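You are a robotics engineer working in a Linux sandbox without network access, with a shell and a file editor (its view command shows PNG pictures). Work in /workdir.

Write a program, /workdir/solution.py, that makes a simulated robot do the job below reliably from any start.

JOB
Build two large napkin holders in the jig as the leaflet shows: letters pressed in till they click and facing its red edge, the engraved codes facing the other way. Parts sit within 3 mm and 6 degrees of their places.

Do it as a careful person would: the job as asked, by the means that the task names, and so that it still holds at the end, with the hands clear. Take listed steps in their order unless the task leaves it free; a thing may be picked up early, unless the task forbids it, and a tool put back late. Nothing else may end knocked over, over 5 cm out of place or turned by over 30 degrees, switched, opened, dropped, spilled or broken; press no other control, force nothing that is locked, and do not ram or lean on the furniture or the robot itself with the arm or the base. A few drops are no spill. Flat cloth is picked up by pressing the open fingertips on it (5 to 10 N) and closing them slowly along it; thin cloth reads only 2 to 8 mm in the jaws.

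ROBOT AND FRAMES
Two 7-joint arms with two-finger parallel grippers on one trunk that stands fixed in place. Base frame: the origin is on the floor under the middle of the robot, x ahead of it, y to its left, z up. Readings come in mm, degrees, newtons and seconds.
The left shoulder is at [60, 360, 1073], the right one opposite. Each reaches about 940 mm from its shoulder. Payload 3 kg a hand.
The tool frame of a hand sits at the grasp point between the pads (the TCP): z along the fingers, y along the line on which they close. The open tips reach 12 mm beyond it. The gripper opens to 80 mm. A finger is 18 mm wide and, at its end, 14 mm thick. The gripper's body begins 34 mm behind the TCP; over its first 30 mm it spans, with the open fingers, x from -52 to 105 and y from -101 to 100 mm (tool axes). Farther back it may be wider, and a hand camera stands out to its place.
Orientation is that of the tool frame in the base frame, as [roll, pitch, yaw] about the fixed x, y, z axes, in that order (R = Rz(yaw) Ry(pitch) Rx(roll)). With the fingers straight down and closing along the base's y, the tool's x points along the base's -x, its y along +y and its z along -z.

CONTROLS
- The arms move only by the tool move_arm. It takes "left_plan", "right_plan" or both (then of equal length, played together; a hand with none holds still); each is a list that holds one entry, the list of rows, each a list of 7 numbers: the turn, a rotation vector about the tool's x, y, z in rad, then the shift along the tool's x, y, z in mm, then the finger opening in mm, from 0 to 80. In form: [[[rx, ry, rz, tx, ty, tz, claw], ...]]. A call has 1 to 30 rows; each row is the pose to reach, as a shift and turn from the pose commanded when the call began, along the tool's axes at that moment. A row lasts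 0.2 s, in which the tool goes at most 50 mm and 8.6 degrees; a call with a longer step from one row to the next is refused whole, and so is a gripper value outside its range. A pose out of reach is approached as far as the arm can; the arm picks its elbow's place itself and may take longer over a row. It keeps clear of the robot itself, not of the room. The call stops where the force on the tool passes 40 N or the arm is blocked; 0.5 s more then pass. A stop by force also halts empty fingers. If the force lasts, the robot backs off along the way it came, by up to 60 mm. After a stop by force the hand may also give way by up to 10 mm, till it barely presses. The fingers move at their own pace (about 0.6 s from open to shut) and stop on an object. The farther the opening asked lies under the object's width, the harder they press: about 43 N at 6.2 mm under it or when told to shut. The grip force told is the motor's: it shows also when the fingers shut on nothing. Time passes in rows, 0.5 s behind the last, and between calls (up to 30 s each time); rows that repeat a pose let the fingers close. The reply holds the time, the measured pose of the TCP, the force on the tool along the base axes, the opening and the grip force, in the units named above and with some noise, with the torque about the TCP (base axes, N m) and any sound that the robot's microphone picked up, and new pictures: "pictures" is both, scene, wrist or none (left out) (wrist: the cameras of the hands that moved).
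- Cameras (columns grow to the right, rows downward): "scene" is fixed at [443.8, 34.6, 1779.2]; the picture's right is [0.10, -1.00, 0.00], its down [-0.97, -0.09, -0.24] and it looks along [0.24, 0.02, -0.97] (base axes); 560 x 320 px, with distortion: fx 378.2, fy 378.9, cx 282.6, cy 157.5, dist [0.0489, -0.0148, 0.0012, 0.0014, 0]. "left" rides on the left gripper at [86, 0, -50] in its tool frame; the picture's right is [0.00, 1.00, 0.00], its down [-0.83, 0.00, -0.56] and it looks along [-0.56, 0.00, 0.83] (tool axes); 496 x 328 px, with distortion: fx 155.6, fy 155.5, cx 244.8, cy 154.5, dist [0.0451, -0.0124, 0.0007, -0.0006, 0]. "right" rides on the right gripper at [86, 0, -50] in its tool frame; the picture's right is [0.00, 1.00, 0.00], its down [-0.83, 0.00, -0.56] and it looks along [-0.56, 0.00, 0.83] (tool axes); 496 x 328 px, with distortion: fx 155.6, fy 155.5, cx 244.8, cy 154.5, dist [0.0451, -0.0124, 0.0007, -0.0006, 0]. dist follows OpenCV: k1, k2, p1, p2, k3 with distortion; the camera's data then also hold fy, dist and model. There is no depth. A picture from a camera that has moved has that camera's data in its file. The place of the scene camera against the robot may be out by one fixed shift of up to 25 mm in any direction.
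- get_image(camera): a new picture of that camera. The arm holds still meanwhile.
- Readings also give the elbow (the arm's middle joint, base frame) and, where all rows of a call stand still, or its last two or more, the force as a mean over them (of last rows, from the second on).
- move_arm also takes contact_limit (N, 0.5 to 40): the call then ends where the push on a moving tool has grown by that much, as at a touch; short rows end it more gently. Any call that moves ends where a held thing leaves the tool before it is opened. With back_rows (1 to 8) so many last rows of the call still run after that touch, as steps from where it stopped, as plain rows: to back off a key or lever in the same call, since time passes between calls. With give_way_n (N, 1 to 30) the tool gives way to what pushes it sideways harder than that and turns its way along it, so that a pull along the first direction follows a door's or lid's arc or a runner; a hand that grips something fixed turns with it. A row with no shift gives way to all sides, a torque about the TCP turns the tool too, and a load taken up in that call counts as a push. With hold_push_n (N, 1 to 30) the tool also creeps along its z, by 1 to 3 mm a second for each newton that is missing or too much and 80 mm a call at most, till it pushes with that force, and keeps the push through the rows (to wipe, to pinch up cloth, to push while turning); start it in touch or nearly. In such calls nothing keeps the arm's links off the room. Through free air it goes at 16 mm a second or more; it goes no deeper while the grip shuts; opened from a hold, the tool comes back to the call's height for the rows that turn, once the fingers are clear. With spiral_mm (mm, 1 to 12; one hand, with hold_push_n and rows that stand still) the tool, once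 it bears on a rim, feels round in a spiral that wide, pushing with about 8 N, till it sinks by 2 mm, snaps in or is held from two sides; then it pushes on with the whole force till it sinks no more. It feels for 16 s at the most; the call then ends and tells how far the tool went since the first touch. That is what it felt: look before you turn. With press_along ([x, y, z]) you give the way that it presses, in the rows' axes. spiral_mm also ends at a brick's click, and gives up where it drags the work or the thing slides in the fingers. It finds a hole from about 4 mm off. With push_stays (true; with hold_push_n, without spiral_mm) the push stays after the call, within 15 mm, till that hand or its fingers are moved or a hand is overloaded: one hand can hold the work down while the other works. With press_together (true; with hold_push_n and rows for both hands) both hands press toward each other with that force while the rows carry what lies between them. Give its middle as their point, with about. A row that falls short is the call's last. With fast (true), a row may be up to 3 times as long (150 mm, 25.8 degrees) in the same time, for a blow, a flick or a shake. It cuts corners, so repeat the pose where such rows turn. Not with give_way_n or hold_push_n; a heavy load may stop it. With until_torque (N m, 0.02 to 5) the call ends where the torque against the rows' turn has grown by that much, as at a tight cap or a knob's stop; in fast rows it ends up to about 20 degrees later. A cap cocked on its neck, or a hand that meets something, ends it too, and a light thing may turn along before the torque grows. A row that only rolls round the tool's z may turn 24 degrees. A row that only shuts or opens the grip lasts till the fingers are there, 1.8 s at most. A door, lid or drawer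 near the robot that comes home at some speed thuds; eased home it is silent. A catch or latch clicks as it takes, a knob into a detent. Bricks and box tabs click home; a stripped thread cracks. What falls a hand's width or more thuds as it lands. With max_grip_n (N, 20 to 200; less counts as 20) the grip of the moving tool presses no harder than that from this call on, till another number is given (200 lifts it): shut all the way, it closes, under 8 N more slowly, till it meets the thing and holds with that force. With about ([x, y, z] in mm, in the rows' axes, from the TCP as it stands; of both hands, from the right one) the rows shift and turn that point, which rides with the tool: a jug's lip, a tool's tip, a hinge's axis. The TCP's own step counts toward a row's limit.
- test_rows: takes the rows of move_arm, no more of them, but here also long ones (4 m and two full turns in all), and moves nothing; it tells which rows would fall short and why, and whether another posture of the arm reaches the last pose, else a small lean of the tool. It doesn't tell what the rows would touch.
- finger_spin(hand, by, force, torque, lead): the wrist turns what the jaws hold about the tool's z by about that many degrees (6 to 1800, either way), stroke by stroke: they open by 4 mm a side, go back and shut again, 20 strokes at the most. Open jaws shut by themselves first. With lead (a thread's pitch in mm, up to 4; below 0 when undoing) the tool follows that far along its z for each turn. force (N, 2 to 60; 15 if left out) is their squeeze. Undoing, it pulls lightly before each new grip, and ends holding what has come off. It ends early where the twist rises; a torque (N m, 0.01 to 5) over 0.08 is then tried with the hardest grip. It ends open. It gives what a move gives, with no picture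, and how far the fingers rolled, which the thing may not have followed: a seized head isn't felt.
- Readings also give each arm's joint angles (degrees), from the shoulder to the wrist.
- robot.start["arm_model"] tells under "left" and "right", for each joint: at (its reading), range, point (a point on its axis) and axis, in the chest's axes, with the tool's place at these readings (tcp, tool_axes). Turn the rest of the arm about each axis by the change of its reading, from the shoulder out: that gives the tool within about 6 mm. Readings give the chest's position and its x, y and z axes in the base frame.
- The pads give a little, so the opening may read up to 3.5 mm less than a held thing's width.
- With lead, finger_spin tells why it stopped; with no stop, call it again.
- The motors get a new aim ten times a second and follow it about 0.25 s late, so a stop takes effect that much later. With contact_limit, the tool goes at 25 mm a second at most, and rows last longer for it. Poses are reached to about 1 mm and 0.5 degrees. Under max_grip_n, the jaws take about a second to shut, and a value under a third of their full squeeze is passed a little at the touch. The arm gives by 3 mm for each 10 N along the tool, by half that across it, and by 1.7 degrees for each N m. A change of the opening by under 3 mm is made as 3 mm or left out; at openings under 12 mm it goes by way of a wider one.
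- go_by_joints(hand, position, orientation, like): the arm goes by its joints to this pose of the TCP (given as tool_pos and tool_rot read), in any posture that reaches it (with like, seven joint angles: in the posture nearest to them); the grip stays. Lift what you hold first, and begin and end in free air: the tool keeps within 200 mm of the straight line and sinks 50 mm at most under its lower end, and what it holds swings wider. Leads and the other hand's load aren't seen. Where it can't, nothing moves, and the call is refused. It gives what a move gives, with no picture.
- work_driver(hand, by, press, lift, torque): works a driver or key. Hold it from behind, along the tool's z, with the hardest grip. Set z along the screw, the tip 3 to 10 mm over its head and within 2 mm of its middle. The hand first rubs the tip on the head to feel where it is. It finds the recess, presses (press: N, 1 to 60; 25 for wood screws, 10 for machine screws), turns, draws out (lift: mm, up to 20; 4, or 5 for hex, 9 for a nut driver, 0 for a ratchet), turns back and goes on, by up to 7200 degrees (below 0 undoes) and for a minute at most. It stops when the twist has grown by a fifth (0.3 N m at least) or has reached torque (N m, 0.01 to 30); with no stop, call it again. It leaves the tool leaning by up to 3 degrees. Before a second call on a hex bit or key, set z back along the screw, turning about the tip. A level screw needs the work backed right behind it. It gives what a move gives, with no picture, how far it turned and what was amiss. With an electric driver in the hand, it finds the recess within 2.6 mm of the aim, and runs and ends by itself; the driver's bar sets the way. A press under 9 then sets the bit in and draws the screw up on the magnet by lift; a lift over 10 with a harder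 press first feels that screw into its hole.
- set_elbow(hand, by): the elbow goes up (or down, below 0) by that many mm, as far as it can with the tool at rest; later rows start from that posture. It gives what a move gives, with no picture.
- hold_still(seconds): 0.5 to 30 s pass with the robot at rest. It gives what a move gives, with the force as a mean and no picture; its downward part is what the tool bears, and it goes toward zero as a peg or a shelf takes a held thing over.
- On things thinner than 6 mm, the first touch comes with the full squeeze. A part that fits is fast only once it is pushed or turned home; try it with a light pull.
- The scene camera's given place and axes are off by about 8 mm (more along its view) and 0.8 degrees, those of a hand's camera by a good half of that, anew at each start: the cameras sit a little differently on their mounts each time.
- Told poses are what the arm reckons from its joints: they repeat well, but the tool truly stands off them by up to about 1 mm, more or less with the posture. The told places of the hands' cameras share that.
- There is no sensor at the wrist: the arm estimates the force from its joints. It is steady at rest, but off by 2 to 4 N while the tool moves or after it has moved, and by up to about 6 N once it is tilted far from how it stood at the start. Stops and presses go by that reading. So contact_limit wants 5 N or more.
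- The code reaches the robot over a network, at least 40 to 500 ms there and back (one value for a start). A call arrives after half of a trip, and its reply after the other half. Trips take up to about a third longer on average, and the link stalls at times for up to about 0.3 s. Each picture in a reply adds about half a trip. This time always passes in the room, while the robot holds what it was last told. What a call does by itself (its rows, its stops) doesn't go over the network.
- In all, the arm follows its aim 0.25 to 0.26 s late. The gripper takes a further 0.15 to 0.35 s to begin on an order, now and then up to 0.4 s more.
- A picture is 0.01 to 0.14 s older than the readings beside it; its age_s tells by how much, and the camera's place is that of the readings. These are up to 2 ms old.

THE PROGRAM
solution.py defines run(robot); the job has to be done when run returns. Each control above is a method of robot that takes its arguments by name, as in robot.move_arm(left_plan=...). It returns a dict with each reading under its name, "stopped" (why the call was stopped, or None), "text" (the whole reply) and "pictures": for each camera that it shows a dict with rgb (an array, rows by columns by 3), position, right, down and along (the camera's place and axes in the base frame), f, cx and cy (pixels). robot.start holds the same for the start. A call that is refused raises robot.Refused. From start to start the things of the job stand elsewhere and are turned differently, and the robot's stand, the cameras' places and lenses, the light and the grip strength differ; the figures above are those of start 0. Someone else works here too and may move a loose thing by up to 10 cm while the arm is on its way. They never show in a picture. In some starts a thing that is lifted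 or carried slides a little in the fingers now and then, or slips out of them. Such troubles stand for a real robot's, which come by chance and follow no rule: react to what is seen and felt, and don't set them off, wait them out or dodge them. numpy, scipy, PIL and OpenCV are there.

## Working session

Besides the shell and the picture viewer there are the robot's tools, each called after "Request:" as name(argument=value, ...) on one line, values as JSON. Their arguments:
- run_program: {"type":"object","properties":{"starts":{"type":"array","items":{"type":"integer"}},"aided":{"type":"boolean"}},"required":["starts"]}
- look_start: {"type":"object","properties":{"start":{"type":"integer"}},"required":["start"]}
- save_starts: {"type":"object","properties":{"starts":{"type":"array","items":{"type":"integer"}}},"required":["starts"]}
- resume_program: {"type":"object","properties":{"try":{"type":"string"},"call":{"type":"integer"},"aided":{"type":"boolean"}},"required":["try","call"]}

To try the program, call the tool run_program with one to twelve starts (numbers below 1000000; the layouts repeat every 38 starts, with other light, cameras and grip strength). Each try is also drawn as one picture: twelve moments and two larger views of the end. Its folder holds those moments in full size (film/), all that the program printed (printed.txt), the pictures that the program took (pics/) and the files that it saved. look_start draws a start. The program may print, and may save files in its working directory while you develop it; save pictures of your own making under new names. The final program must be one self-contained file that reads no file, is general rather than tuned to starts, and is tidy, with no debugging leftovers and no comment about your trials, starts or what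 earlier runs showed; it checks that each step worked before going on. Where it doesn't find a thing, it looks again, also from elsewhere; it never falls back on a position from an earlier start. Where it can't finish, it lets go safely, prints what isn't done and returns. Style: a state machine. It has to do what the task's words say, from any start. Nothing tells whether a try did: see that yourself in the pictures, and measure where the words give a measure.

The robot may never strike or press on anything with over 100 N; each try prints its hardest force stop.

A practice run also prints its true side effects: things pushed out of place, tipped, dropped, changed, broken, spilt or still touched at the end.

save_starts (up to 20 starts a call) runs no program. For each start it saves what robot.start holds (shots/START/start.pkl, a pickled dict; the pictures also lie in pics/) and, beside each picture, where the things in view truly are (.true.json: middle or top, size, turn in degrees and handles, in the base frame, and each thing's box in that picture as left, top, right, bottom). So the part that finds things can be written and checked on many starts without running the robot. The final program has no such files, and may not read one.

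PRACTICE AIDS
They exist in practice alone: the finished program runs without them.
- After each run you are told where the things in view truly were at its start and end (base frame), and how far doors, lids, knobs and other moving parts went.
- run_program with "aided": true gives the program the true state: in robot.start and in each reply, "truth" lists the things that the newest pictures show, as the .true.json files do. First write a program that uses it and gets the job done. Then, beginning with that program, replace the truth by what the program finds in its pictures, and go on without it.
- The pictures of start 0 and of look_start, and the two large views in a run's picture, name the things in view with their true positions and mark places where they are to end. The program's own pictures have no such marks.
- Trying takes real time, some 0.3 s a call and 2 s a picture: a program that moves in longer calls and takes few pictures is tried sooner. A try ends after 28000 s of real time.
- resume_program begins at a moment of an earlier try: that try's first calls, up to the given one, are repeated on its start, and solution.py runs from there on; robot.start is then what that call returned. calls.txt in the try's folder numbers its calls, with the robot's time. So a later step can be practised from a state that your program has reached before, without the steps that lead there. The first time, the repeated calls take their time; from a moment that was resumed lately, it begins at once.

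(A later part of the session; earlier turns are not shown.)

```bash
cd /workdir; wc -l src/*.py; cat src/1_geometry.py
```

```text
   185 src/1_geometry.py
   259 src/2_vision.py
   290 src/3_arm.py
   281 src/4_kit.py
   321 src/5_plates.py
   253 src/6_chars.py
   459 src/7_rescue.py
   149 src/8_job.py
  2197 total
"""Builds two napkin holders in the jig, each kit with the arm on its side.

Lengths are in mm and angles in degrees. Poses are 4 x 4 matrices. The frame of a part has u to
the right and v upward as one reads it, and w out of its face, in which the origin lies. The
jig's frame has u to the right, v away from the red edge and w up from the pockets' floor.
"""
from collections import Counter
from dataclasses import dataclass
from enum import Enum, auto
from functools import lru_cache
from itertools import product

import cv2
import numpy as np
from scipy.ndimage import gaussian_filter1d, map_coordinates
from scipy.optimize import least_squares
from scipy.spatial.distance import cdist
from scipy.spatial.transform import Rotation


# ---------------------------------------------------------------- poses

def shift(x=0.0, y=0.0, z=0.0):
    pose = np.eye(4)
    pose[:3, 3] = x, y, z
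    return pose


def turn(axes, degrees):
    pose = np.eye(4)
    pose[:3, :3] = Rotation.from_euler(axes, degrees, degrees=True).as_matrix()
    return pose


def from_vector(vector):
    """The pose of a rotation vector in degrees followed by a shift."""
    pose = shift(*vector[3:6])
    pose[:3, :3] = cv2.Rodrigues(np.radians(vector[:3]))[0]
    return pose


def to_vector(pose):
    return np.r_[Rotation.from_matrix(pose[:3, :3]).as_rotvec(degrees=True), pose[:3, 3]]


inv = np.linalg.inv
UP = np.array([0.0, 0.0, 1.0])


def apply(pose, points):
    return np.asarray(points, float) @ pose[:3, :3].T + pose[:3, 3]


def gap(a, b):
    """Distance and angle between two poses."""
    vector = to_vector(inv(a) @ b)
    return np.linalg.norm(vector[3:]), np.linalg.norm(vector[:3])


def raised(pose, by):
    return shift(z=by) @ pose


def at_height(pose, z):
    return raised(pose, z - pose[2, 3])


def placed(pose, point):
    return shift(*point - pose[:3, 3]) @ pose


def unit(vector):
    return vector / (np.linalg.norm(vector, axis=-1, keepdims=True) + 1e-12)


def angle_between(a, b):
    return np.degrees(np.arccos(np.clip(unit(a) @ unit(b), -1, 1)))


def aligned(pose, axis, direction):
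    """The pose, turned the shortest way till that axis of it has the direction."""
    vector = unit(np.cross(pose[:3, axis], direction)) * angle_between(pose[:3, axis], direction)
    return placed(from_vector(np.r_[vector, 0, 0, 0]) @ pose, pose[:3, 3])


def heading(pose):
    return np.degrees(np.arctan2(pose[1, 0], pose[0, 0]))


def levelled(pose):
    return shift(*pose[:3, 3]) @ turn('z', heading(pose))


# ---------------------------------------------------------------- the parts

THICKNESS = 5.5                 # plates and characters
PIN_LENGTH = 4.5
FOOT_THICKNESS, FOOT_WIDTH = 9.0, 58.0
SLOT_U, SLOT_V, TAB_WIDTH = 42.0, 22.3, 27.0
PLATE_TOP, SHOULDER, TAB_END = 55.9, -47.4, -55.9
POCKET_U, FENCE_HEIGHT = 95.0, 5.0


def box(u, v, width, height):
    """A rectangle, clockwise."""
    return [(u + a * width / 2, v + b * height / 2) for a, b in ((-1, 1), (1, 1), (1, -1), (-1, -1))]


def oval(u, v, half_width, half_height):
    """An ellipse, counter-clockwise."""
    return [(u + half_width * np.cos(a), v + half_height * np.sin(a)) for a in np.arange(12) * np.pi / 6]


def mirrored(half):
    """A clockwise outline from its right half."""
    return list(half) + [(-u, v) for u, v in reversed(half)]


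class Shape:
    """A flat face: bright inside its clockwise outlines and dark inside the others.

    `channel` names the colour that it is bright in. With `bright_walls` its sides have that
    colour too, so that only the edges which face away from a camera tell where it is.
    """

    def __init__(self, outlines, step, holes=(), margin=4.0, channel='wood', bright_walls=False, thickness=THICKNESS):
        self.outlines = [np.array(outline, float) for outline in outlines]
        self.holes = np.array([(u, v, 0.0) for u, v in holes]).reshape(-1, 3)
        self.half = np.abs(np.vstack(self.outlines)).max(0)
        self.step, self.margin, self.channel, self.bright_walls = step, margin, channel, bright_walls
        self.thickness = thickness
        self.flip = shift(0, 0, -thickness) @ turn('y', 180)        # from the face's frame to the back's, and back
        points, tangents = [], []
        for outline in self.outlines:
            for a, b in zip(outline, np.roll(outline, -1, 0)):
                length = np.linalg.norm(b - a)
                inset = 0.8 if length > 5 else 0.0
                count = max(1, round((length - 2 * inset) / step))
                for t in inset + (np.arange(count) + 0.5) / count * (length - 2 * inset):
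                    points.append([*(a + (b - a) * t / length), 0.0])
                    tangents.append([*((b - a) / length), 0.0])
        self.points, self.tangents = np.array(points), np.array(tangents)

    def template(self, scale, angle):
        """The face as drawn at so many pixels a mm, and the mask of it and its margin."""
        outlines = [o @ turn('z', angle)[:2, :2].T * (scale, -scale) for o in self.outlines]
        half = np.ceil(np.abs(np.vstack(outlines)).max(0) + self.margin * scale).astype(int)
        size = 4 * (2 * half + 1)
        face = np.zeros(size[::-1], np.uint8)
        cv2.fillPoly(face, [np.round(4 * (o + half) + 1.5).astype(np.int32) for o in outlines], 255)
        face = cv2.resize(face, None, fx=0.25, fy=0.25, interpolation=cv2.INTER_AREA)
        mask = np.zeros_like(face)
        hull = cv2.convexHull(np.round(np.vstack(outlines) + half).astype(np.int32))
        cv2.fillPoly(mask, [hull], 1)
        cv2.polylines(mask, [hull], True, 1, max(1, round(2 * self.margin * scale)))
        return face.astype(np.float32) / 255, mask.astype(np.float32)


PLATE_OUTLINE = mirrored([(63, PLATE_TOP), (69, 54.3), (73.4, 49.9), (75, 43.9), (75, SHOULDER),
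                          (55.5, SHOULDER), (55.5, TAB_END), (28.5, TAB_END), (28.5, SHOULDER)])
DRILLED = Shape([PLATE_OUTLINE], 3.0, holes=[
    (-35.75, 49.1), (-5.9, 0.25), (1.85, 49.1), (36.8, 0.15), (-26.15, -9.3),
    (-20.15, -32.45), (-8.75, -8.85), (4.2, -31.65), (18.85, -9.3), (24.85, -32.45)])
ENGRAVED = Shape([PLATE_OUTLINE], 3.0)
SHADED = Shape([PLATE_OUTLINE], 3.0, channel='tint')        # an upright plate before a bright background
FOOT = Shape([box(0, 0, 150, FOOT_WIDTH)] + [
    box(a * SLOT_U, b * SLOT_V, 27.2, 5.6)[::-1] for a in (-1, 1) for b in (-1, 1)], 2.5, thickness=FOOT_THICKNESS)
FENCES = Shape([fence for a in (-1, 1) for b in (-1, 1) for fence in (
    box(a * 63.6, b * 33.5, 23.4, 6.4), box(a * 79.7, b * 24.5, 6.2, 24.6))], 2.5, bright_walls=True)
RED_EDGE = Shape([box(0, 0, 378, 11.6)], 4.0, margin=8.0, channel='red')
PIN = Shape([mirrored([(0.5, 2.25), (1.4, 0.6), (1.4, -2.25)])], 0.6, margin=1.5)
LETTER_K = Shape([[(-17.3, 26.2), (-4.9, 26.2), (-4.9, 7.2), (4.1, 26.2), (17.0, 26.2), (5.4, 2.6),
                   (17.3, -26.3), (4.1, -26.3), (-3.0, -8.0), (-4.9, -11.8), (-4.9, -26.3),
                   (-17.3, -26.3)]], 1.2)
LETTER_N = Shape([[(-19.3, 26.2), (-3.8, 26.2), (5.3, -1.5), (5.3, 26.2), (19.3, 26.2), (19.3, -26.2),
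                   (3.8, -26.2), (-5.3, 1.5), (-5.3, -26.2), (-19.3, -26.2)]], 1.2)
DIGIT_5 = Shape([[(-10.0, 13.85), (9.0, 13.85), (9.0, 9.3), (-3.75, 9.3), (-3.75, 3.3), (-1.1, 4.0),
                  (1.8, 4.1), (5.3, 3.4), (8.2, 1.2), (9.8, -1.9), (10.1, -4.9), (9.7, -8.0),
                  (7.6, -11.3), (4.3, -13.3), (0.3, -13.9), (-4.0, -13.3), (-7.1, -11.6), (-9.2, -8.9),
                  (-9.8, -6.0), (-4.2, -5.9), (-2.6, -8.2), (0.1, -9.3), (2.8, -8.0), (4.2, -4.8),
                  (2.9, -1.6), (0.4, -0.5), (-2.2, -1.2), (-4.1, -2.8), (-10.0, -2.8)]], 1.0)
DIGIT_8 = Shape([mirrored([(1.5, 13.85), (4.15, 13.35), (7.4, 11.45), (9.3, 8.7), (9.65, 5.6), (8.9, 3.05),
                           (7.1, 0.7), (9.2, -1.85), (10.2, -5.45), (9.45, -8.9), (7.4, -11.65),
                           (4.3, -13.35), (1.5, -13.85)]),
                 oval(0, 5.9, 3.55, 3.3), oval(0, -5.2, 3.85, 4.05)], 1.0)
```

```bash
cd /workdir; cat src/3_arm.py
```

```text
# ---------------------------------------------------------------- the arms

class Failed(Exception):
    """A step did not work."""


AHEAD = turn('z', -90)          # a frame in which v points away from the robot
TRAVEL_HEIGHT = 905.0
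LONGEST_STRETCH = 715.0
WRIST_DOWN = np.array((20, 15, 0, 120, 0, 55, -120))            # postures, as joint angles
WRIST_AHEAD = np.array((30, 25, -5, 125, -135, 45, -20))
WRIST_INWARD = np.array((15, 0, 0, 135, 65, 35, 75))
WRIST_ROUND = np.array((45, 35, -38, 110, -20, 52, 110))
WRIST_LEANING = np.array((10, 20, -5, 115, 45, 55, -115))
SWING = ((0, 0, 0), (65, -35, 35), (50, 0, 55), (30, 0, 72), (0, 0, 75))     # from down to ahead: heading, yaw, tilt
WOBBLE = [shift(*(2.0 * (1 - k / 17) * np.array([np.cos(2.1 * k), np.sin(2.1 * k), (-1) ** k]))) for k in range(18)]


def by_corner(pose, side):
    """The tool's pose that puts a corner of the fingertips, toward the camera (1) or away from it (-1), at `pose`."""
    return pose @ shift(-9 * side, 0, -12)


def line(start, end, step=45.0, angle=8.0):
    """Evenly spaced poses after `start`, up to `end`."""
    distance, degrees = gap(start, end)
    count = max(1, int(np.ceil(max(distance / step, degrees / angle))))
    vector = to_vector(inv(start) @ end)
    return [start @ from_vector(vector * k / count) for k in range(1, count + 1)]


class Arm:
    """One arm. `aim` is the pose last commanded and `pose` the one last measured.
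    `load` is the part in the hand and `held` its pose in the tool's frame."""

    def __init__(self, robot, side):
        self.robot, self.side = robot, side
        self.sign = 1 if side == 'left' else -1
        self.chest, self.model = shift(*robot.start['chest position']), robot.start['arm_model'][side]
        self.shoulder = apply(self.chest, self.model['point'][0])
        self.mount, self.white = np.eye(4), np.ones(3, np.float32)
        self.claw, self.clicks = 80.0, 0
        self.load = self.held = None
        self.staging = (560, self.sign * 220, 1010)
        self.parking = shift(430, self.sign * 370, 1000) @ AHEAD @ self.hand(45)
        self.read(robot.start)
        self.aim = self.pose
        self.camera = inv(self.pose) @ camera_pose(robot.start['pictures'][side])

    def read(self, reply, aim=None):
        self.pose = shift(*reply[f'{self.side}_tool_pos']) @ turn('xyz', reply[f'{self.side}_tool_rot'])
        self.force = np.array(reply[f'{self.side}_ft_force'])
        self.opening = reply[f'{self.side}_gripper_width']
        self.joints = np.array(reply[f'{self.side}_joint angles'])
        self.stopped, self.pictures = reply['stopped'], reply.get('pictures')
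        self.aim = self.pose if self.stopped else aim
        self.clicks += 'snap' in reply['text']
        if self.load and (self.opening < 2 or 'left the tool' in reply['text']):
            self.unload(Status.ASTRAY)
            raise Failed(f'it slipped out of the {self.side} hand')

    # ------------------------------------------------------------ poses

    def hand(self, yaw=0.0, tilt=0.0, lean=0.0):
        """An orientation in a frame with w up. At zero the fingers point down and close along u,
        with the camera toward v. Yaw turns the camera outward, lean tips the fingers inward and
        tilt tips them toward v."""
        return turn('zyx', (self.sign * yaw, -self.sign * lean, tilt)) @ turn('xz', (180, 90))

    def pinch(self, u, v, depth, tilt):
        """The tool's pose on a face: closing along u, its lowest edge at (u, v) and that deep."""
        return by_corner(shift(u, v, -depth) @ self.hand(0, tilt), 1 if tilt < 0 else -1)

    def attitude(self, pose):
        """How far the fingers are swung from straight down, as a rotation vector, and the yaw."""
        swing = unit(np.array([pose[1, 2], -pose[0, 2], 0])) * np.degrees(np.arccos(np.clip(-pose[2, 2], -1, 1)))
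        yaw = self.sign * heading(from_vector(np.r_[-swing, 0, 0, 0]) @ pose)
        return np.r_[swing, (yaw + 55) % 360 - 55]

    def stretch(self, pose):
        """The distance from the shoulder to the wrist at this pose."""
        to_wrist = (self.shoulder - pose[:3, 3]) @ pose[:3, :3] + (0, 0, 207)
        return np.hypot(to_wrist[2], np.hypot(*to_wrist[:2]) - 88)

    def bend(self, pose):
        """How far the wrist is bent down from the forearm at this pose, with the elbow up."""
        reach, stretch = apply(pose, (0, 0, -207)) - self.shoulder, min(self.stretch(pose), LONGEST_STRETCH)
        dip = np.arctan2(-reach[2], np.hypot(*reach[:2])) + np.arccos((393 ** 2 + stretch ** 2 - 327 ** 2) / (2 * 393 * stretch))
        return np.degrees(np.arctan2(-pose[2, 2], pose[:2, 2] @ unit(reach[:2])) - dip) - 14

    def forward(self, joints):
        """The tool's pose at these joint angles."""
        pose, tool = self.chest, shift(*self.model['tcp'])
        tool[:3, :3] = np.transpose(self.model['tool_axes'])
        for point, axis, angle in zip(np.array(self.model['point']), np.array(self.model['axis']), joints - self.model['at']):
            pose = pose @ shift(*point) @ from_vector(np.r_[axis * angle, 0, 0, 0]) @ shift(*-point)
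        return pose @ tool

    def solve_joints(self, pose, posture):
        """The joint angles nearest to the posture that give the pose."""
        low, high = np.transpose(self.model['range']) + ((2,), (-2,))
        return least_squares(lambda q: np.r_[to_vector(inv(pose) @ self.forward(q)) * (3, 3, 3, 1, 1, 1), 0.003 * (q - posture)],
                             np.clip(posture, low + 1, high - 1), bounds=(low, high), max_nfev=60).x

    def least_tilt(self, pose_at, start=0.0, limit=LONGEST_STRETCH - 10):
        """The smallest tilt from `start` on at which the arm reaches `pose_at(tilt)`."""
        for tilt in np.arange(start, max(start + 5, 70), 0.5):
            if self.stretch(pose_at(tilt)) <= limit:
                return tilt
        raise Failed(f'the {self.side} arm cannot reach that far')

    def facing(self, place, distance, yaw=0.0, tilt=0.0, lean=0.0, aside=0.0):
        """A pose from which the camera sees the place beside the fingers, or by an angle aside of there."""
        x, y, z = apply(turn('x', aside), (0.33 * distance, 0, -0.95 * distance))
        return place @ self.hand(yaw, tilt, lean) @ shift(x - 86, y, z + 50)

    def over(self, place, distance=130.0, yaw=0.0, tilt=20.0, lean=0.0):
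        """Like `facing`, with more tilt where the reach asks for it."""
        tilt = self.least_tilt(lambda t: self.facing(place, distance, yaw, t, lean), tilt, LONGEST_STRETCH - 20)
        return self.facing(place, distance, yaw, tilt, lean)

    @property
    def turned_up(self):
        """Whether the wrist is turned over, so that the fingers can point ahead."""
        return self.joints[4] < -75 and self.aim[0, 2] > 0.7

    # ------------------------------------------------------------ motions

    def plan(self, poses):
        vectors = [to_vector(inv(self.aim) @ pose) for pose in poses]
        return {f'{self.side}_plan': [[[float(x) for x in (*np.radians(v[:3]), *v[3:], self.claw)] for v in vectors]]}

    def reaches(self, *targets):
        """Whether the joints allow a sweep through these poses."""
        poses = [pose for a, b in zip((self.aim,) + targets, targets) for pose in self.sweep(b, a)[::-4][::-1]]
        text = self.robot.test_rows(**self.plan(poses))['text']  # note
        if 'every row is in reach' not in text: note('unreached', len(targets), self.attitude(targets[-1]).round(), extra(text)[:110])
        return 'every row is in reach' in text  # note
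        return 'every row is in reach' in self.robot.test_rows(**self.plan(poses))['text']

    def play(self, poses, claw=None, **options):
        """Goes through the poses. False if something stopped the arm."""
        self.claw = self.claw if claw is None else claw
        for k in range(0, len(poses), 20):
            self.read(self.robot.move_arm(**self.plan(poses[k:k + 20]), **options), poses[k:k + 20][-1])
            if self.stopped:
                return False
        return True

    def move(self, *targets, step=45.0, angle=8.0):
        """Goes through free air, and checks that it got there."""
        for _ in range(2):
            poses = [p for a, b in zip((self.aim,) + targets, targets) for p in line(a, b, step, angle)]
            if not self.play(poses + poses[-1:]):
                break
            distance, degrees = gap(self.aim, self.pose)
            if distance < 6 and degrees < 2:
                return
            note('off', to_vector(inv(self.aim) @ self.pose))
            self.aim, targets = self.pose, targets[-1:]
        raise Failed(f'the {self.side} arm did not get to its pose ({self.stopped or "out of reach"})')

    def sweep(self, target, start=None):
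        """Poses that lead straight to the target and turn the way round that the wrist allows."""
        a, b = (np.r_[self.attitude(pose), pose[:3, 3]] for pose in (self.aim if start is None else start, target))
        count = int(max(np.linalg.norm((b - a)[:3]) + abs(b[3] - a[3]), np.linalg.norm((b - a)[4:]) / 5.5) / 8) + 1
        steps = [a + (b - a) * k / count for k in range(1, count)]
        return [from_vector(np.r_[x[:3], x[4:]]) @ AHEAD @ self.hand(x[3]) for x in steps] + [target]

    def rise(self, height):
        if self.aim[2, 3] < height - 1:
            self.move(at_height(self.aim, height))

    def travel(self, target, height=TRAVEL_HEIGHT):
        """Goes up, across and down."""
        self.rise(height)
        self.move(*self.sweep(at_height(target, max(height, target[2, 3]))))
        if target[2, 3] < height:
            self.move(target)

    def by_joints(self, pose, posture):
        """Goes to the pose by the joints, in the posture nearest to that one. False if there is no way."""
        angles = Rotation.from_matrix(pose[:3, :3]).as_euler('xyz', degrees=True)
        try:
            reply = self.robot.go_by_joints(hand=self.side, position=pose[:3, 3].tolist(), orientation=angles.tolist(),
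                                            like=self.solve_joints(pose, posture).tolist())
        except self.robot.Refused as e:
            note('refused', desc(pose), e)
            return False
        self.read(reply, pose)
        note('joints', self.side, self.joints.round(), '%.1f' % self.robot.dt)
        if self.stopped:
            raise Failed(f'the {self.side} arm was stopped ({self.stopped})')
        return True

    def repose(self, point, orientation, posture):
        """Goes to a point in free air, and there by the joints to that orientation and posture."""
        for x, outward, z in ((0, 0, 0), (-20, 30, 20), (20, -30, 30), (0, 60, 50)):
            self.move(placed(self.aim, np.add(point, (x, self.sign * outward, z))))
            if self.by_joints(placed(orientation, self.aim[:3, 3]), posture):
                return
        raise Failed(f'the {self.side} wrist found no way to turn over')

    def by_steps(self, poses, posture):
        """Turns the wrist through poses at one place to a posture, in steps so short that the fingers stay near it."""
        self.move(*self.sweep(poses[0]))
        postures = np.linspace(self.joints, posture, len(poses))
        if not all(self.by_joints(pose, posture) for pose, posture in zip(poses[1:], postures[1:])):
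            self.repose(raised(self.aim, 110)[:3, 3], poses[-1], posture)

    def swing(self, place, up):
        """Turns the fingers from down to ahead, or back."""
        poses = [place @ turn('z', self.sign * outward) @ self.hand(yaw, tilt) for outward, yaw, tilt in SWING]
        self.by_steps(poses if up else poses[::-1], WRIST_AHEAD if up else WRIST_DOWN - (0, 0, 0, 0, 0, 0, 45))

    def turn_up(self):
        if not self.turned_up:
            self.repose(self.staging, AHEAD @ self.hand(0, 70), WRIST_AHEAD)

    def park(self):
        """Takes the arm out of the way, in its plain posture."""
        if gap(self.aim, self.parking)[0] > 1:
            self.rise(960)
            if self.turned_up:
                self.move(shift(*self.staging) @ AHEAD @ self.hand(0, 70))
            self.repose(self.staging, self.parking, WRIST_DOWN)
            self.move(self.parking)

    def lean(self, target, step=1.5):
        """Goes toward a target that lies a little inside something. Gives the pose at which it rests."""
        self.play(line(self.aim, target, step, 2.0) + [target] * 2)
        return self.pose

    def settle(self, target, tolerance=0.35, point=(0, 0, 0)):
        """Brings a point of the tool's frame to rest where the target has it, in fading wobbles, which free
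        the joints of their friction. What is left of the error is the arm's sag, and goes into `aim`."""
        for k in range(6):
            self.move(*[target @ wobble for wobble in WOBBLE])
            error = apply(self.pose, point) - apply(target, point)
            if gap(self.pose, target)[1] > 0.7:
                self.aim = self.pose
            elif (np.abs(error) < tolerance).all():
                break
            else:
                self.aim = shift(*error / (k + 1)) @ self.aim

    def touch(self, place, v, tilt):
        """The pose of a level face, at the height at which the shut fingertips feel it."""
        tips = self.pinch(0, v, 0, tilt)
        self.move(raised(place, 3) @ tips)
        for depth in (2.5, 4.5, 6.5):
            felt = at_height(place, (self.lean(raised(place, -depth) @ tips, 1) @ inv(tips))[2, 3])
            note('touch', (felt - place)[2, 3], self.force)
            if (felt - place)[2, 3] > 1.3 - depth:
                break
        self.move(raised(felt, 8) @ tips)
        return felt

    # ------------------------------------------------------------ the fingers and the camera

    def grip(self, opening, force=200):
        """Opens or shuts the fingers."""
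        self.play([self.aim] * 3, opening, max_grip_n=force)

    def seize(self, part, pose, width, slack=0.0):
        """Shuts the fingers on the part at that pose, and checks that they hold something of that width."""
        before = self.claw
        self.grip(0, part.grip_force)
        note('seize', part.name, self.opening, width)
        if not width - 3.5 - slack < self.opening < width + 2 + slack:
            self.grip(min(max(before, width + 8), 80))
            raise Failed(f'the {self.side} hand did not get hold of it')
        self.load, self.held = part, inv(self.pose) @ pose
        part.status = Status.HELD

    def unload(self, status):
        self.load.pose, self.load.status = self.pose @ self.held, status
        self.load = None

    def release(self, opening, status):
        """Lets go of the load, which then has that status."""
        self.unload(status)
        self.grip(min(opening, 80))

    def look(self):
        """Comes to rest and takes a picture."""
        self.play([self.aim], pictures='wrist')
        return View(self.pictures[self.side], self.pose @ self.camera, self.mount, self.white, self.pose, self.opening)
```

```bash
cd /workdir; cat src/2_vision.py
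```

```text
# ---------------------------------------------------------------- vision

BARS = [cv2.line(np.zeros((17, 17), np.uint8), (8 - a, 8 - b), (8 + a, 8 + b), 1) for a, b in (
    (8, 0), (8, 3), (6, 6), (3, 8), (0, 8), (-3, 8), (-6, 6), (-8, 3))]


def camera_pose(picture):
    pose = shift(*picture['position'])
    pose[:3, :3] = Rotation.from_matrix(np.array([picture['right'], picture['down'], picture['along']], float).T).as_matrix()
    return pose


class View:
    """A picture from a hand, with its camera's told pose, which `mount` corrects in the camera's own axes.
    `white` is the colour that the table has for this camera."""

    def __init__(self, picture, told, mount, white, tool, opening):
        self.told, self.mount, self.white, self.tool = told, mount, white, tool
        self.focal = np.array([picture['f'], picture.get('fy', picture['f'])])
        self.centre = np.array([picture['cx'], picture['cy']])
        self.dist = picture.get('dist', np.zeros(5))
        self.rgb = np.asarray(picture['rgb'], np.float32) / 255
        red, green, blue = np.moveaxis(self.rgb, 2, 0)
        self.light = (red + green) / 2
        self.wood = np.minimum(red, green) - 0.8 * blue
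        self.tint = 0.3 * (np.minimum(red, green) - blue) / (green + 0.06)
        self.red = red - np.maximum(green, blue)
        self.free = np.zeros(red.shape, np.uint8)
        self.free[2:-2, 2:-2] = 1
        self._mask_hand(opening)

    def _mask_hand(self, opening):
        def block(*sections):
            points = [(a * x, side * (opening / 2 + y), z) for x, ys, z in sections for y in ys for a in (-1, 1)]
            cv2.fillPoly(self.free, [cv2.convexHull(np.round(self.project(apply(self.tool, points))).astype(np.int32))], 0)

        for side in (-1, 1):
            block((9.5, (0, 14.5), 12), (9.5, (0, 14.5), -9))
            block((9.5, (7, 14.5), -9), (12, (12, 31), -36))
        self.free[int(self.project(apply(self.tool, (34, 0, -34)))[1]):] = 0

    @property
    def pose(self):
        return self.told @ self.mount

    def project(self, points, pose=None):
        """Pixels of points in the base frame; those out of sight land far outside the picture."""
        pose = self.pose if pose is None else pose
        q = (points - pose[:3, 3]) @ pose[:3, :3]
        depth = np.maximum(q[..., 2], 1.0)
        x, y = q[..., 0] / depth, q[..., 1] / depth
        k1, k2, p1, p2 = self.dist[:4]
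        r = np.minimum(x * x + y * y, 4.0)
        radial = 1 + k1 * r + k2 * r * r
        pixels = np.stack([x * radial + 2 * p1 * x * y + p2 * (r + 2 * x * x),
                           y * radial + p1 * (r + 2 * y * y) + 2 * p2 * x * y], -1) * self.focal + self.centre
        return np.where(((q[..., 2] > 1) & (r < 4))[..., None], pixels, -1e3)

    def sees(self, pixels):
        return map_coordinates(self.free, [pixels[..., 1], pixels[..., 0]], order=0) > 0

    def sample(self, image, points):
        """An image's values at rows of points in the base frame."""
        return cv2.remap(image, self.project(points).astype(np.float32), None, cv2.INTER_LINEAR)

    def hues(self):
        """For each pixel how far it is from the table's white toward red and toward yellow, and how bright it is."""
        red, green, blue = np.moveaxis(cv2.GaussianBlur(self.rgb, (0, 0), 0.6) / self.white + 0.01, 2, 0)
        return np.log(red / green), np.log(green / blue), green

    def flatten(self, channel, plane, half, scale):
        """A channel as it lies on a plane, v upward, and where it is seen."""
        n = np.round(np.array(half) * scale).astype(int)
        u, v = np.meshgrid(np.arange(-n[0], n[0] + 1) / scale, np.arange(n[1], -n[1] - 1, -1) / scale)
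        points = apply(plane, np.dstack([u, v, 0 * u]))
        return self.sample(channel, points), self.sample(self.free, points) > 0

    def search(self, shape, plane, reach, angles=(0,), scale=1.0):
        """Matches of a shape on a plane, within reach of its origin: (score, pose), best first."""
        image, seen = self.flatten(getattr(self, shape.channel), plane, [reach + np.hypot(*shape.half) + shape.margin + 2] * 2, scale)
        seen = seen.astype(np.float32)
        image = image * seen
        middle = np.array(image.shape) // 2
        n = int(reach * scale)
        window = np.s_[middle[0] - n:middle[0] + n + 1, middle[1] - n:middle[1] + n + 1]
        scores = []
        for angle in angles:
            face, mask = shape.template(scale, angle)
            face = cv2.GaussianBlur(face, (0, 0), 0.7) * mask
            count, t, tt, i, ii, it = (cv2.filter2D(a, -1, b)[window].astype(float) for a, b in (
                (seen, mask), (seen, face), (seen, face * face), (image, mask), (image * image, mask), (image, face)))
            count = np.maximum(count, 1)
            spread = np.maximum(tt - t * t / count, 0.02 * count) * (np.maximum(ii - i * i / count, 0) + 0.01 ** 2 * count)
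            scores.append((it - t * i / count) / np.sqrt(spread) * np.minimum(1, count / mask.sum() / 0.8))
        best, which = np.max(scores, 0), np.argmax(scores, 0)
        matches = []
        for _ in range(4):
            row, column = np.unravel_index(best.argmax(), best.shape)
            matches.append((best[row, column], plane @ shift((column - n) / scale, (n - row) / scale) @ turn('z', angles[which[row, column]])))
            cv2.circle(best, (int(column), int(row)), int(shape.half.min() * scale), -1.0, -1)
        return matches

    def facing(self, shape, pose):
        """How squarely the camera sees the shape's face, or below zero its back."""
        return unit(apply(inv(pose), self.pose[:3, 3]) + (0, 0, shape.thickness / 2))[2]

    def edges(self, shape, pose, reach, chosen):
        """Where the outline's points are seen: (points, pixels, normals, weights) and how many were sought."""
        behind = self.facing(shape, pose) < 0
        points = shape.points[chosen] - (0, 0, shape.thickness * behind)
        pixels = self.project(apply(pose, points))
        along = self.project(apply(pose, points + 0.5 * shape.tangents[chosen])) - pixels
        along /= np.linalg.norm(along, axis=1, keepdims=True) + 1e-9
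        normals = np.c_[along[:, 1], -along[:, 0]] * (-1 if behind else 1)
        offsets = np.arange(-reach - 1.5, reach + 1.51, 0.25)
        rays = pixels[:, None] + offsets[None, :, None] * normals[:, None]
        visible = self.sees(pixels) & self.sees(pixels - 2 * normals) & self.sees(pixels + normals)
        if shape.bright_walls:
            visible &= np.cross(shape.tangents[chosen], apply(inv(pose), self.pose[:3, 3]) - points)[:, 2] < 5
        image = getattr(self, shape.channel)
        profile = np.mean([map_coordinates(image, np.moveaxis((rays + d * along[:, None])[..., ::-1], 2, 0), order=1, mode='nearest')
                           for d in (-0.7, 0, 0.7)], 0)
        fall = -4 * gaussian_filter1d(profile, 2.2, axis=1, order=1, mode='nearest')
        peak = 6 + (fall * np.exp(-0.5 * (offsets / (1.2 * reach)) ** 2))[:, 6:-6].argmax(1)
        rows = np.arange(len(points))
        for _ in range(2):
            peak += np.sign(fall[rows, peak + 1] - fall[rows, peak - 1]).astype(int) * (
                np.maximum(fall[rows, peak + 1], fall[rows, peak - 1]) > fall[rows, peak])
        a, b, c = (fall[rows, peak + k] for k in (-1, 0, 1))
        offset = offsets[peak] + 0.125 * (c - a) / np.maximum(2 * b - a - c, 1e-6)
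        strong = np.percentile(b[visible], 75) if visible.any() else 1.0
        found = visible & (b >= np.maximum(a, c)) & (b > max(0.012, 0.25 * strong))
        seen = pixels + offset[:, None] * normals
        return (points[found], seen[found], normals[found], np.minimum(b[found] / strong, 1)), visible.sum()

    def spots(self, points, pose, reach):
        """Where dark holes are seen, in the form of `edges`, as two marks each."""
        found, seen = [], []
        for point, pixel in zip(points, self.project(apply(pose, points))):
            radius = 1.6 * self.focal[0] / np.linalg.norm(apply(pose, point) - self.pose[:3, 3])
            n = int(reach + radius + 5)
            if not self.sees(pixel + np.array(box(0, 0, 2 * radius + 5, 2 * radius + 5))).all():
                continue
            corner = np.round(pixel) - n
            patch = cv2.getRectSubPix(self.light, (2 * n + 1, 2 * n + 1), tuple(np.round(pixel)))
            dark = 1 - patch / np.maximum(cv2.morphologyEx(cv2.GaussianBlur(patch, (0, 0), 0.7), cv2.MORPH_CLOSE, np.ones((int(radius + 3) * 2 + 1,) * 2)), 0.02)
            grid = np.dstack(np.meshgrid(np.arange(2 * n + 1), np.arange(2 * n + 1)))
            smooth = cv2.GaussianBlur(dark, (0, 0), 0.5 * radius)
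            at = grid.reshape(-1, 2)[(smooth * (np.linalg.norm(grid - n, axis=2) <= reach + 1)).argmax()]
            depth = dark[at[1], at[0]]
            if depth < 0.2:
                continue
            for _ in range(3):
                weight = np.clip(dark - 0.4 * depth, 0, None) * (np.linalg.norm(grid - at, axis=2) < radius + 2)
                at = (weight[..., None] * grid).sum((0, 1)) / weight.sum()
            found += [point] * 2
            seen += [corner + at] * 2
        return (np.reshape(found, (-1, 3)), np.reshape(seen, (-1, 2)), np.tile(np.eye(2), (len(found) // 2, 1)), np.full(len(found), 6.0))

    def match_holes(self, holes, guess, reach, spread):
        """The pose near the guess at which a pattern of holes falls on dark dots."""
        scale, half = 2.0, np.abs(holes[:, :2]).max(0) + reach + 8
        image, seen = self.flatten(self.light, guess, half, scale)
        around = cv2.morphologyEx(cv2.GaussianBlur(image, (0, 0), 1.0), cv2.MORPH_CLOSE, np.ones((17, 17)))
        dark = cv2.GaussianBlur(1 - image / np.maximum(around, 0.02), (0, 0), 1.6)
        dark -= np.max([cv2.morphologyEx(dark, cv2.MORPH_OPEN, bar) for bar in BARS], 0)
        dark *= cv2.erode(seen.astype(np.uint8), np.ones((9, 9)))
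        rows, columns = np.nonzero((dark == cv2.dilate(dark, np.ones((9, 9)))) & (dark > 0.08))
        if len(rows) < 3:
            return guess
        dots = np.c_[columns - image.shape[1] // 2, image.shape[0] // 2 - rows, 0 * rows] / scale
        worth = np.minimum(dark[rows, columns] / 0.25, 1)

        def merit(pose):
            return (worth * np.exp(-(cdist(apply(pose, holes), dots) / 3) ** 2)).max(1).sum()

        turned = [turn('z', angle) for angle in np.arange(-12, 13, 3)]
        tries = [shift(*(dot - hole)) @ pose for pose in turned for hole in apply(pose, holes) for dot in dots
                 if np.linalg.norm(dot - hole) <= reach]
        if not tries:
            return guess
        distances = cdist(apply(max(tries, key=merit), holes), dots)
        paired = distances.min(1) < 5
        pixels = self.project(apply(guess, dots[distances.argmin(1)[paired]]))
        x = np.zeros(6)
        for tolerance in (50.0, 2.0):
            x = solve(lambda x: (pixels - self.project(apply(guess @ from_vector(x), holes[paired]))).ravel(), np.ones(pixels.size), x, spread, tolerance)
        return guess @ from_vector(x)

    def misses(self, marks, pose, camera=None):
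        points, pixels, normals, _ = marks
        return ((pixels - self.project(apply(pose, points), camera)) * normals).sum(1)


def solve(misses, weights, start, spread, scale):
    """Robust least squares. `spread` is how far each unknown may be expected to lie from zero."""
    x, spread = np.array(start, float), np.asarray(spread, float)
    for _ in range(4):
        r = misses(x)
        slopes = np.array([(misses(x + step) - r) * 100 for step in np.eye(len(x)) / 100]).T
        w = weights / (1 + (r / scale) ** 2) ** 2 / 0.3 ** 2
        x -= np.linalg.solve(slopes.T @ (w[:, None] * slopes) + np.diag(spread ** -2), slopes.T @ (w * r) + x / spread ** 2)
    return x


FLAT = (0.02, 0.02, 10, 10, 10, 0.02)           # spreads: turns about and shifts along u, v, w
LYING = (0.15, 0.15, 10, 10, 10, 0.5)
FREE = (3, 3, 10, 10, 10, 4)


class Fit:
    """The pose of a shape from its edges and holes in views, and the share of them that agree."""

    def __init__(self, shape, views, guess, spread=LYING, reach=4.0, where=None, holes=None):
        chosen = np.ones(len(shape.points), bool) if where is None else where(shape.points, shape.tangents)
        holes = shape.holes if holes is None else np.reshape(holes, (-1, 3))
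        x = np.zeros(7)
        for r in [r for r in (10.0, 6.0, 4.0, 2.5) if r <= reach] + [1.5, 1.5]:
            pose = guess @ from_vector(x)
            edges, sought = zip(*(view.edges(shape, pose, r, chosen) for view in views))
            spots = [view.spots(holes[:len(holes) * (r <= 4)] - (0, 0, shape.thickness * (view.facing(shape, pose) < 0)), pose, r) for view in views]
            self.marks = [tuple(np.concatenate(pair) for pair in zip(e, s)) for e, s in zip(edges, spots)]
            is_edge = np.concatenate([np.r_[np.ones(len(e[0])), np.zeros(len(s[0]))] for e, s in zip(edges, spots)])

            def misses(x):
                pose = guess @ from_vector(x)
                return np.concatenate([view.misses(m, pose) for view, m in zip(views, self.marks)]) - x[6] * is_edge

            x = solve(misses, np.concatenate([m[3] for m in self.marks]), x, (*spread, 0.15), 0.5 * r)
        self.pose, self.bloom = guess @ from_vector(x), x[6]
        good = np.abs(misses(x)) < 0.7
        self.share = (good * is_edge).sum() / max(sum(sought), 0.3 * chosen.sum() * len(views), 1)
        self.holes = int((good * (1 - is_edge)).sum()) // 2
        self.scatter = np.median(np.abs(misses(x))) if len(good) else np.inf


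def calibrate(sightings, height=None):
    """The mount that makes views agree, the things' poses and the scatter in pixels that is left.

    `sightings` holds (shape, view, fit) of things that lie flat and still, at that height if it is
    known. Each view may also be a little off by itself, as the arm's told poses are.
    """
    poses = {shape: at_height(levelled(fit.pose), height or fit.pose[2, 3]) for shape, _, fit in sightings}
    views = list(dict.fromkeys(view for _, view, _ in sightings))

    def misses(x):
        mount, *errors = [from_vector(vector) for vector in x[1:].reshape(-1, 6)]
        things = {shape: pose @ error for (shape, pose), error in zip(poses.items(), errors)}
        cameras = {view: view.told @ error @ mount for view, error in zip(views, errors[len(poses):])}
        return np.concatenate([view.misses(fit.marks[0], things[shape], cameras[view]) for shape, view, fit in sightings]) - x[0]

    spread = (0.5,) + (0.4, 0.4, 0.4, 4, 4, 4) + (0.1, 0.1, 10, 10, 10, 0.1 if height else 10) * len(poses) + (0.07, 0.07, 0.07, 0.35, 0.35, 0.35) * len(views)
    x = np.zeros(len(spread))
    for scale in (20.0, 0.7):
        x = solve(misses, 0.2 * np.concatenate([fit.marks[0][3] for *_, fit in sightings]), x, spread, scale)
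    mount, *errors = [from_vector(vector) for vector in x[1:].reshape(-1, 6)]
    return mount, {shape: pose @ error for (shape, pose), error in zip(poses.items(), errors)}, np.median(np.abs(misses(x)))
```

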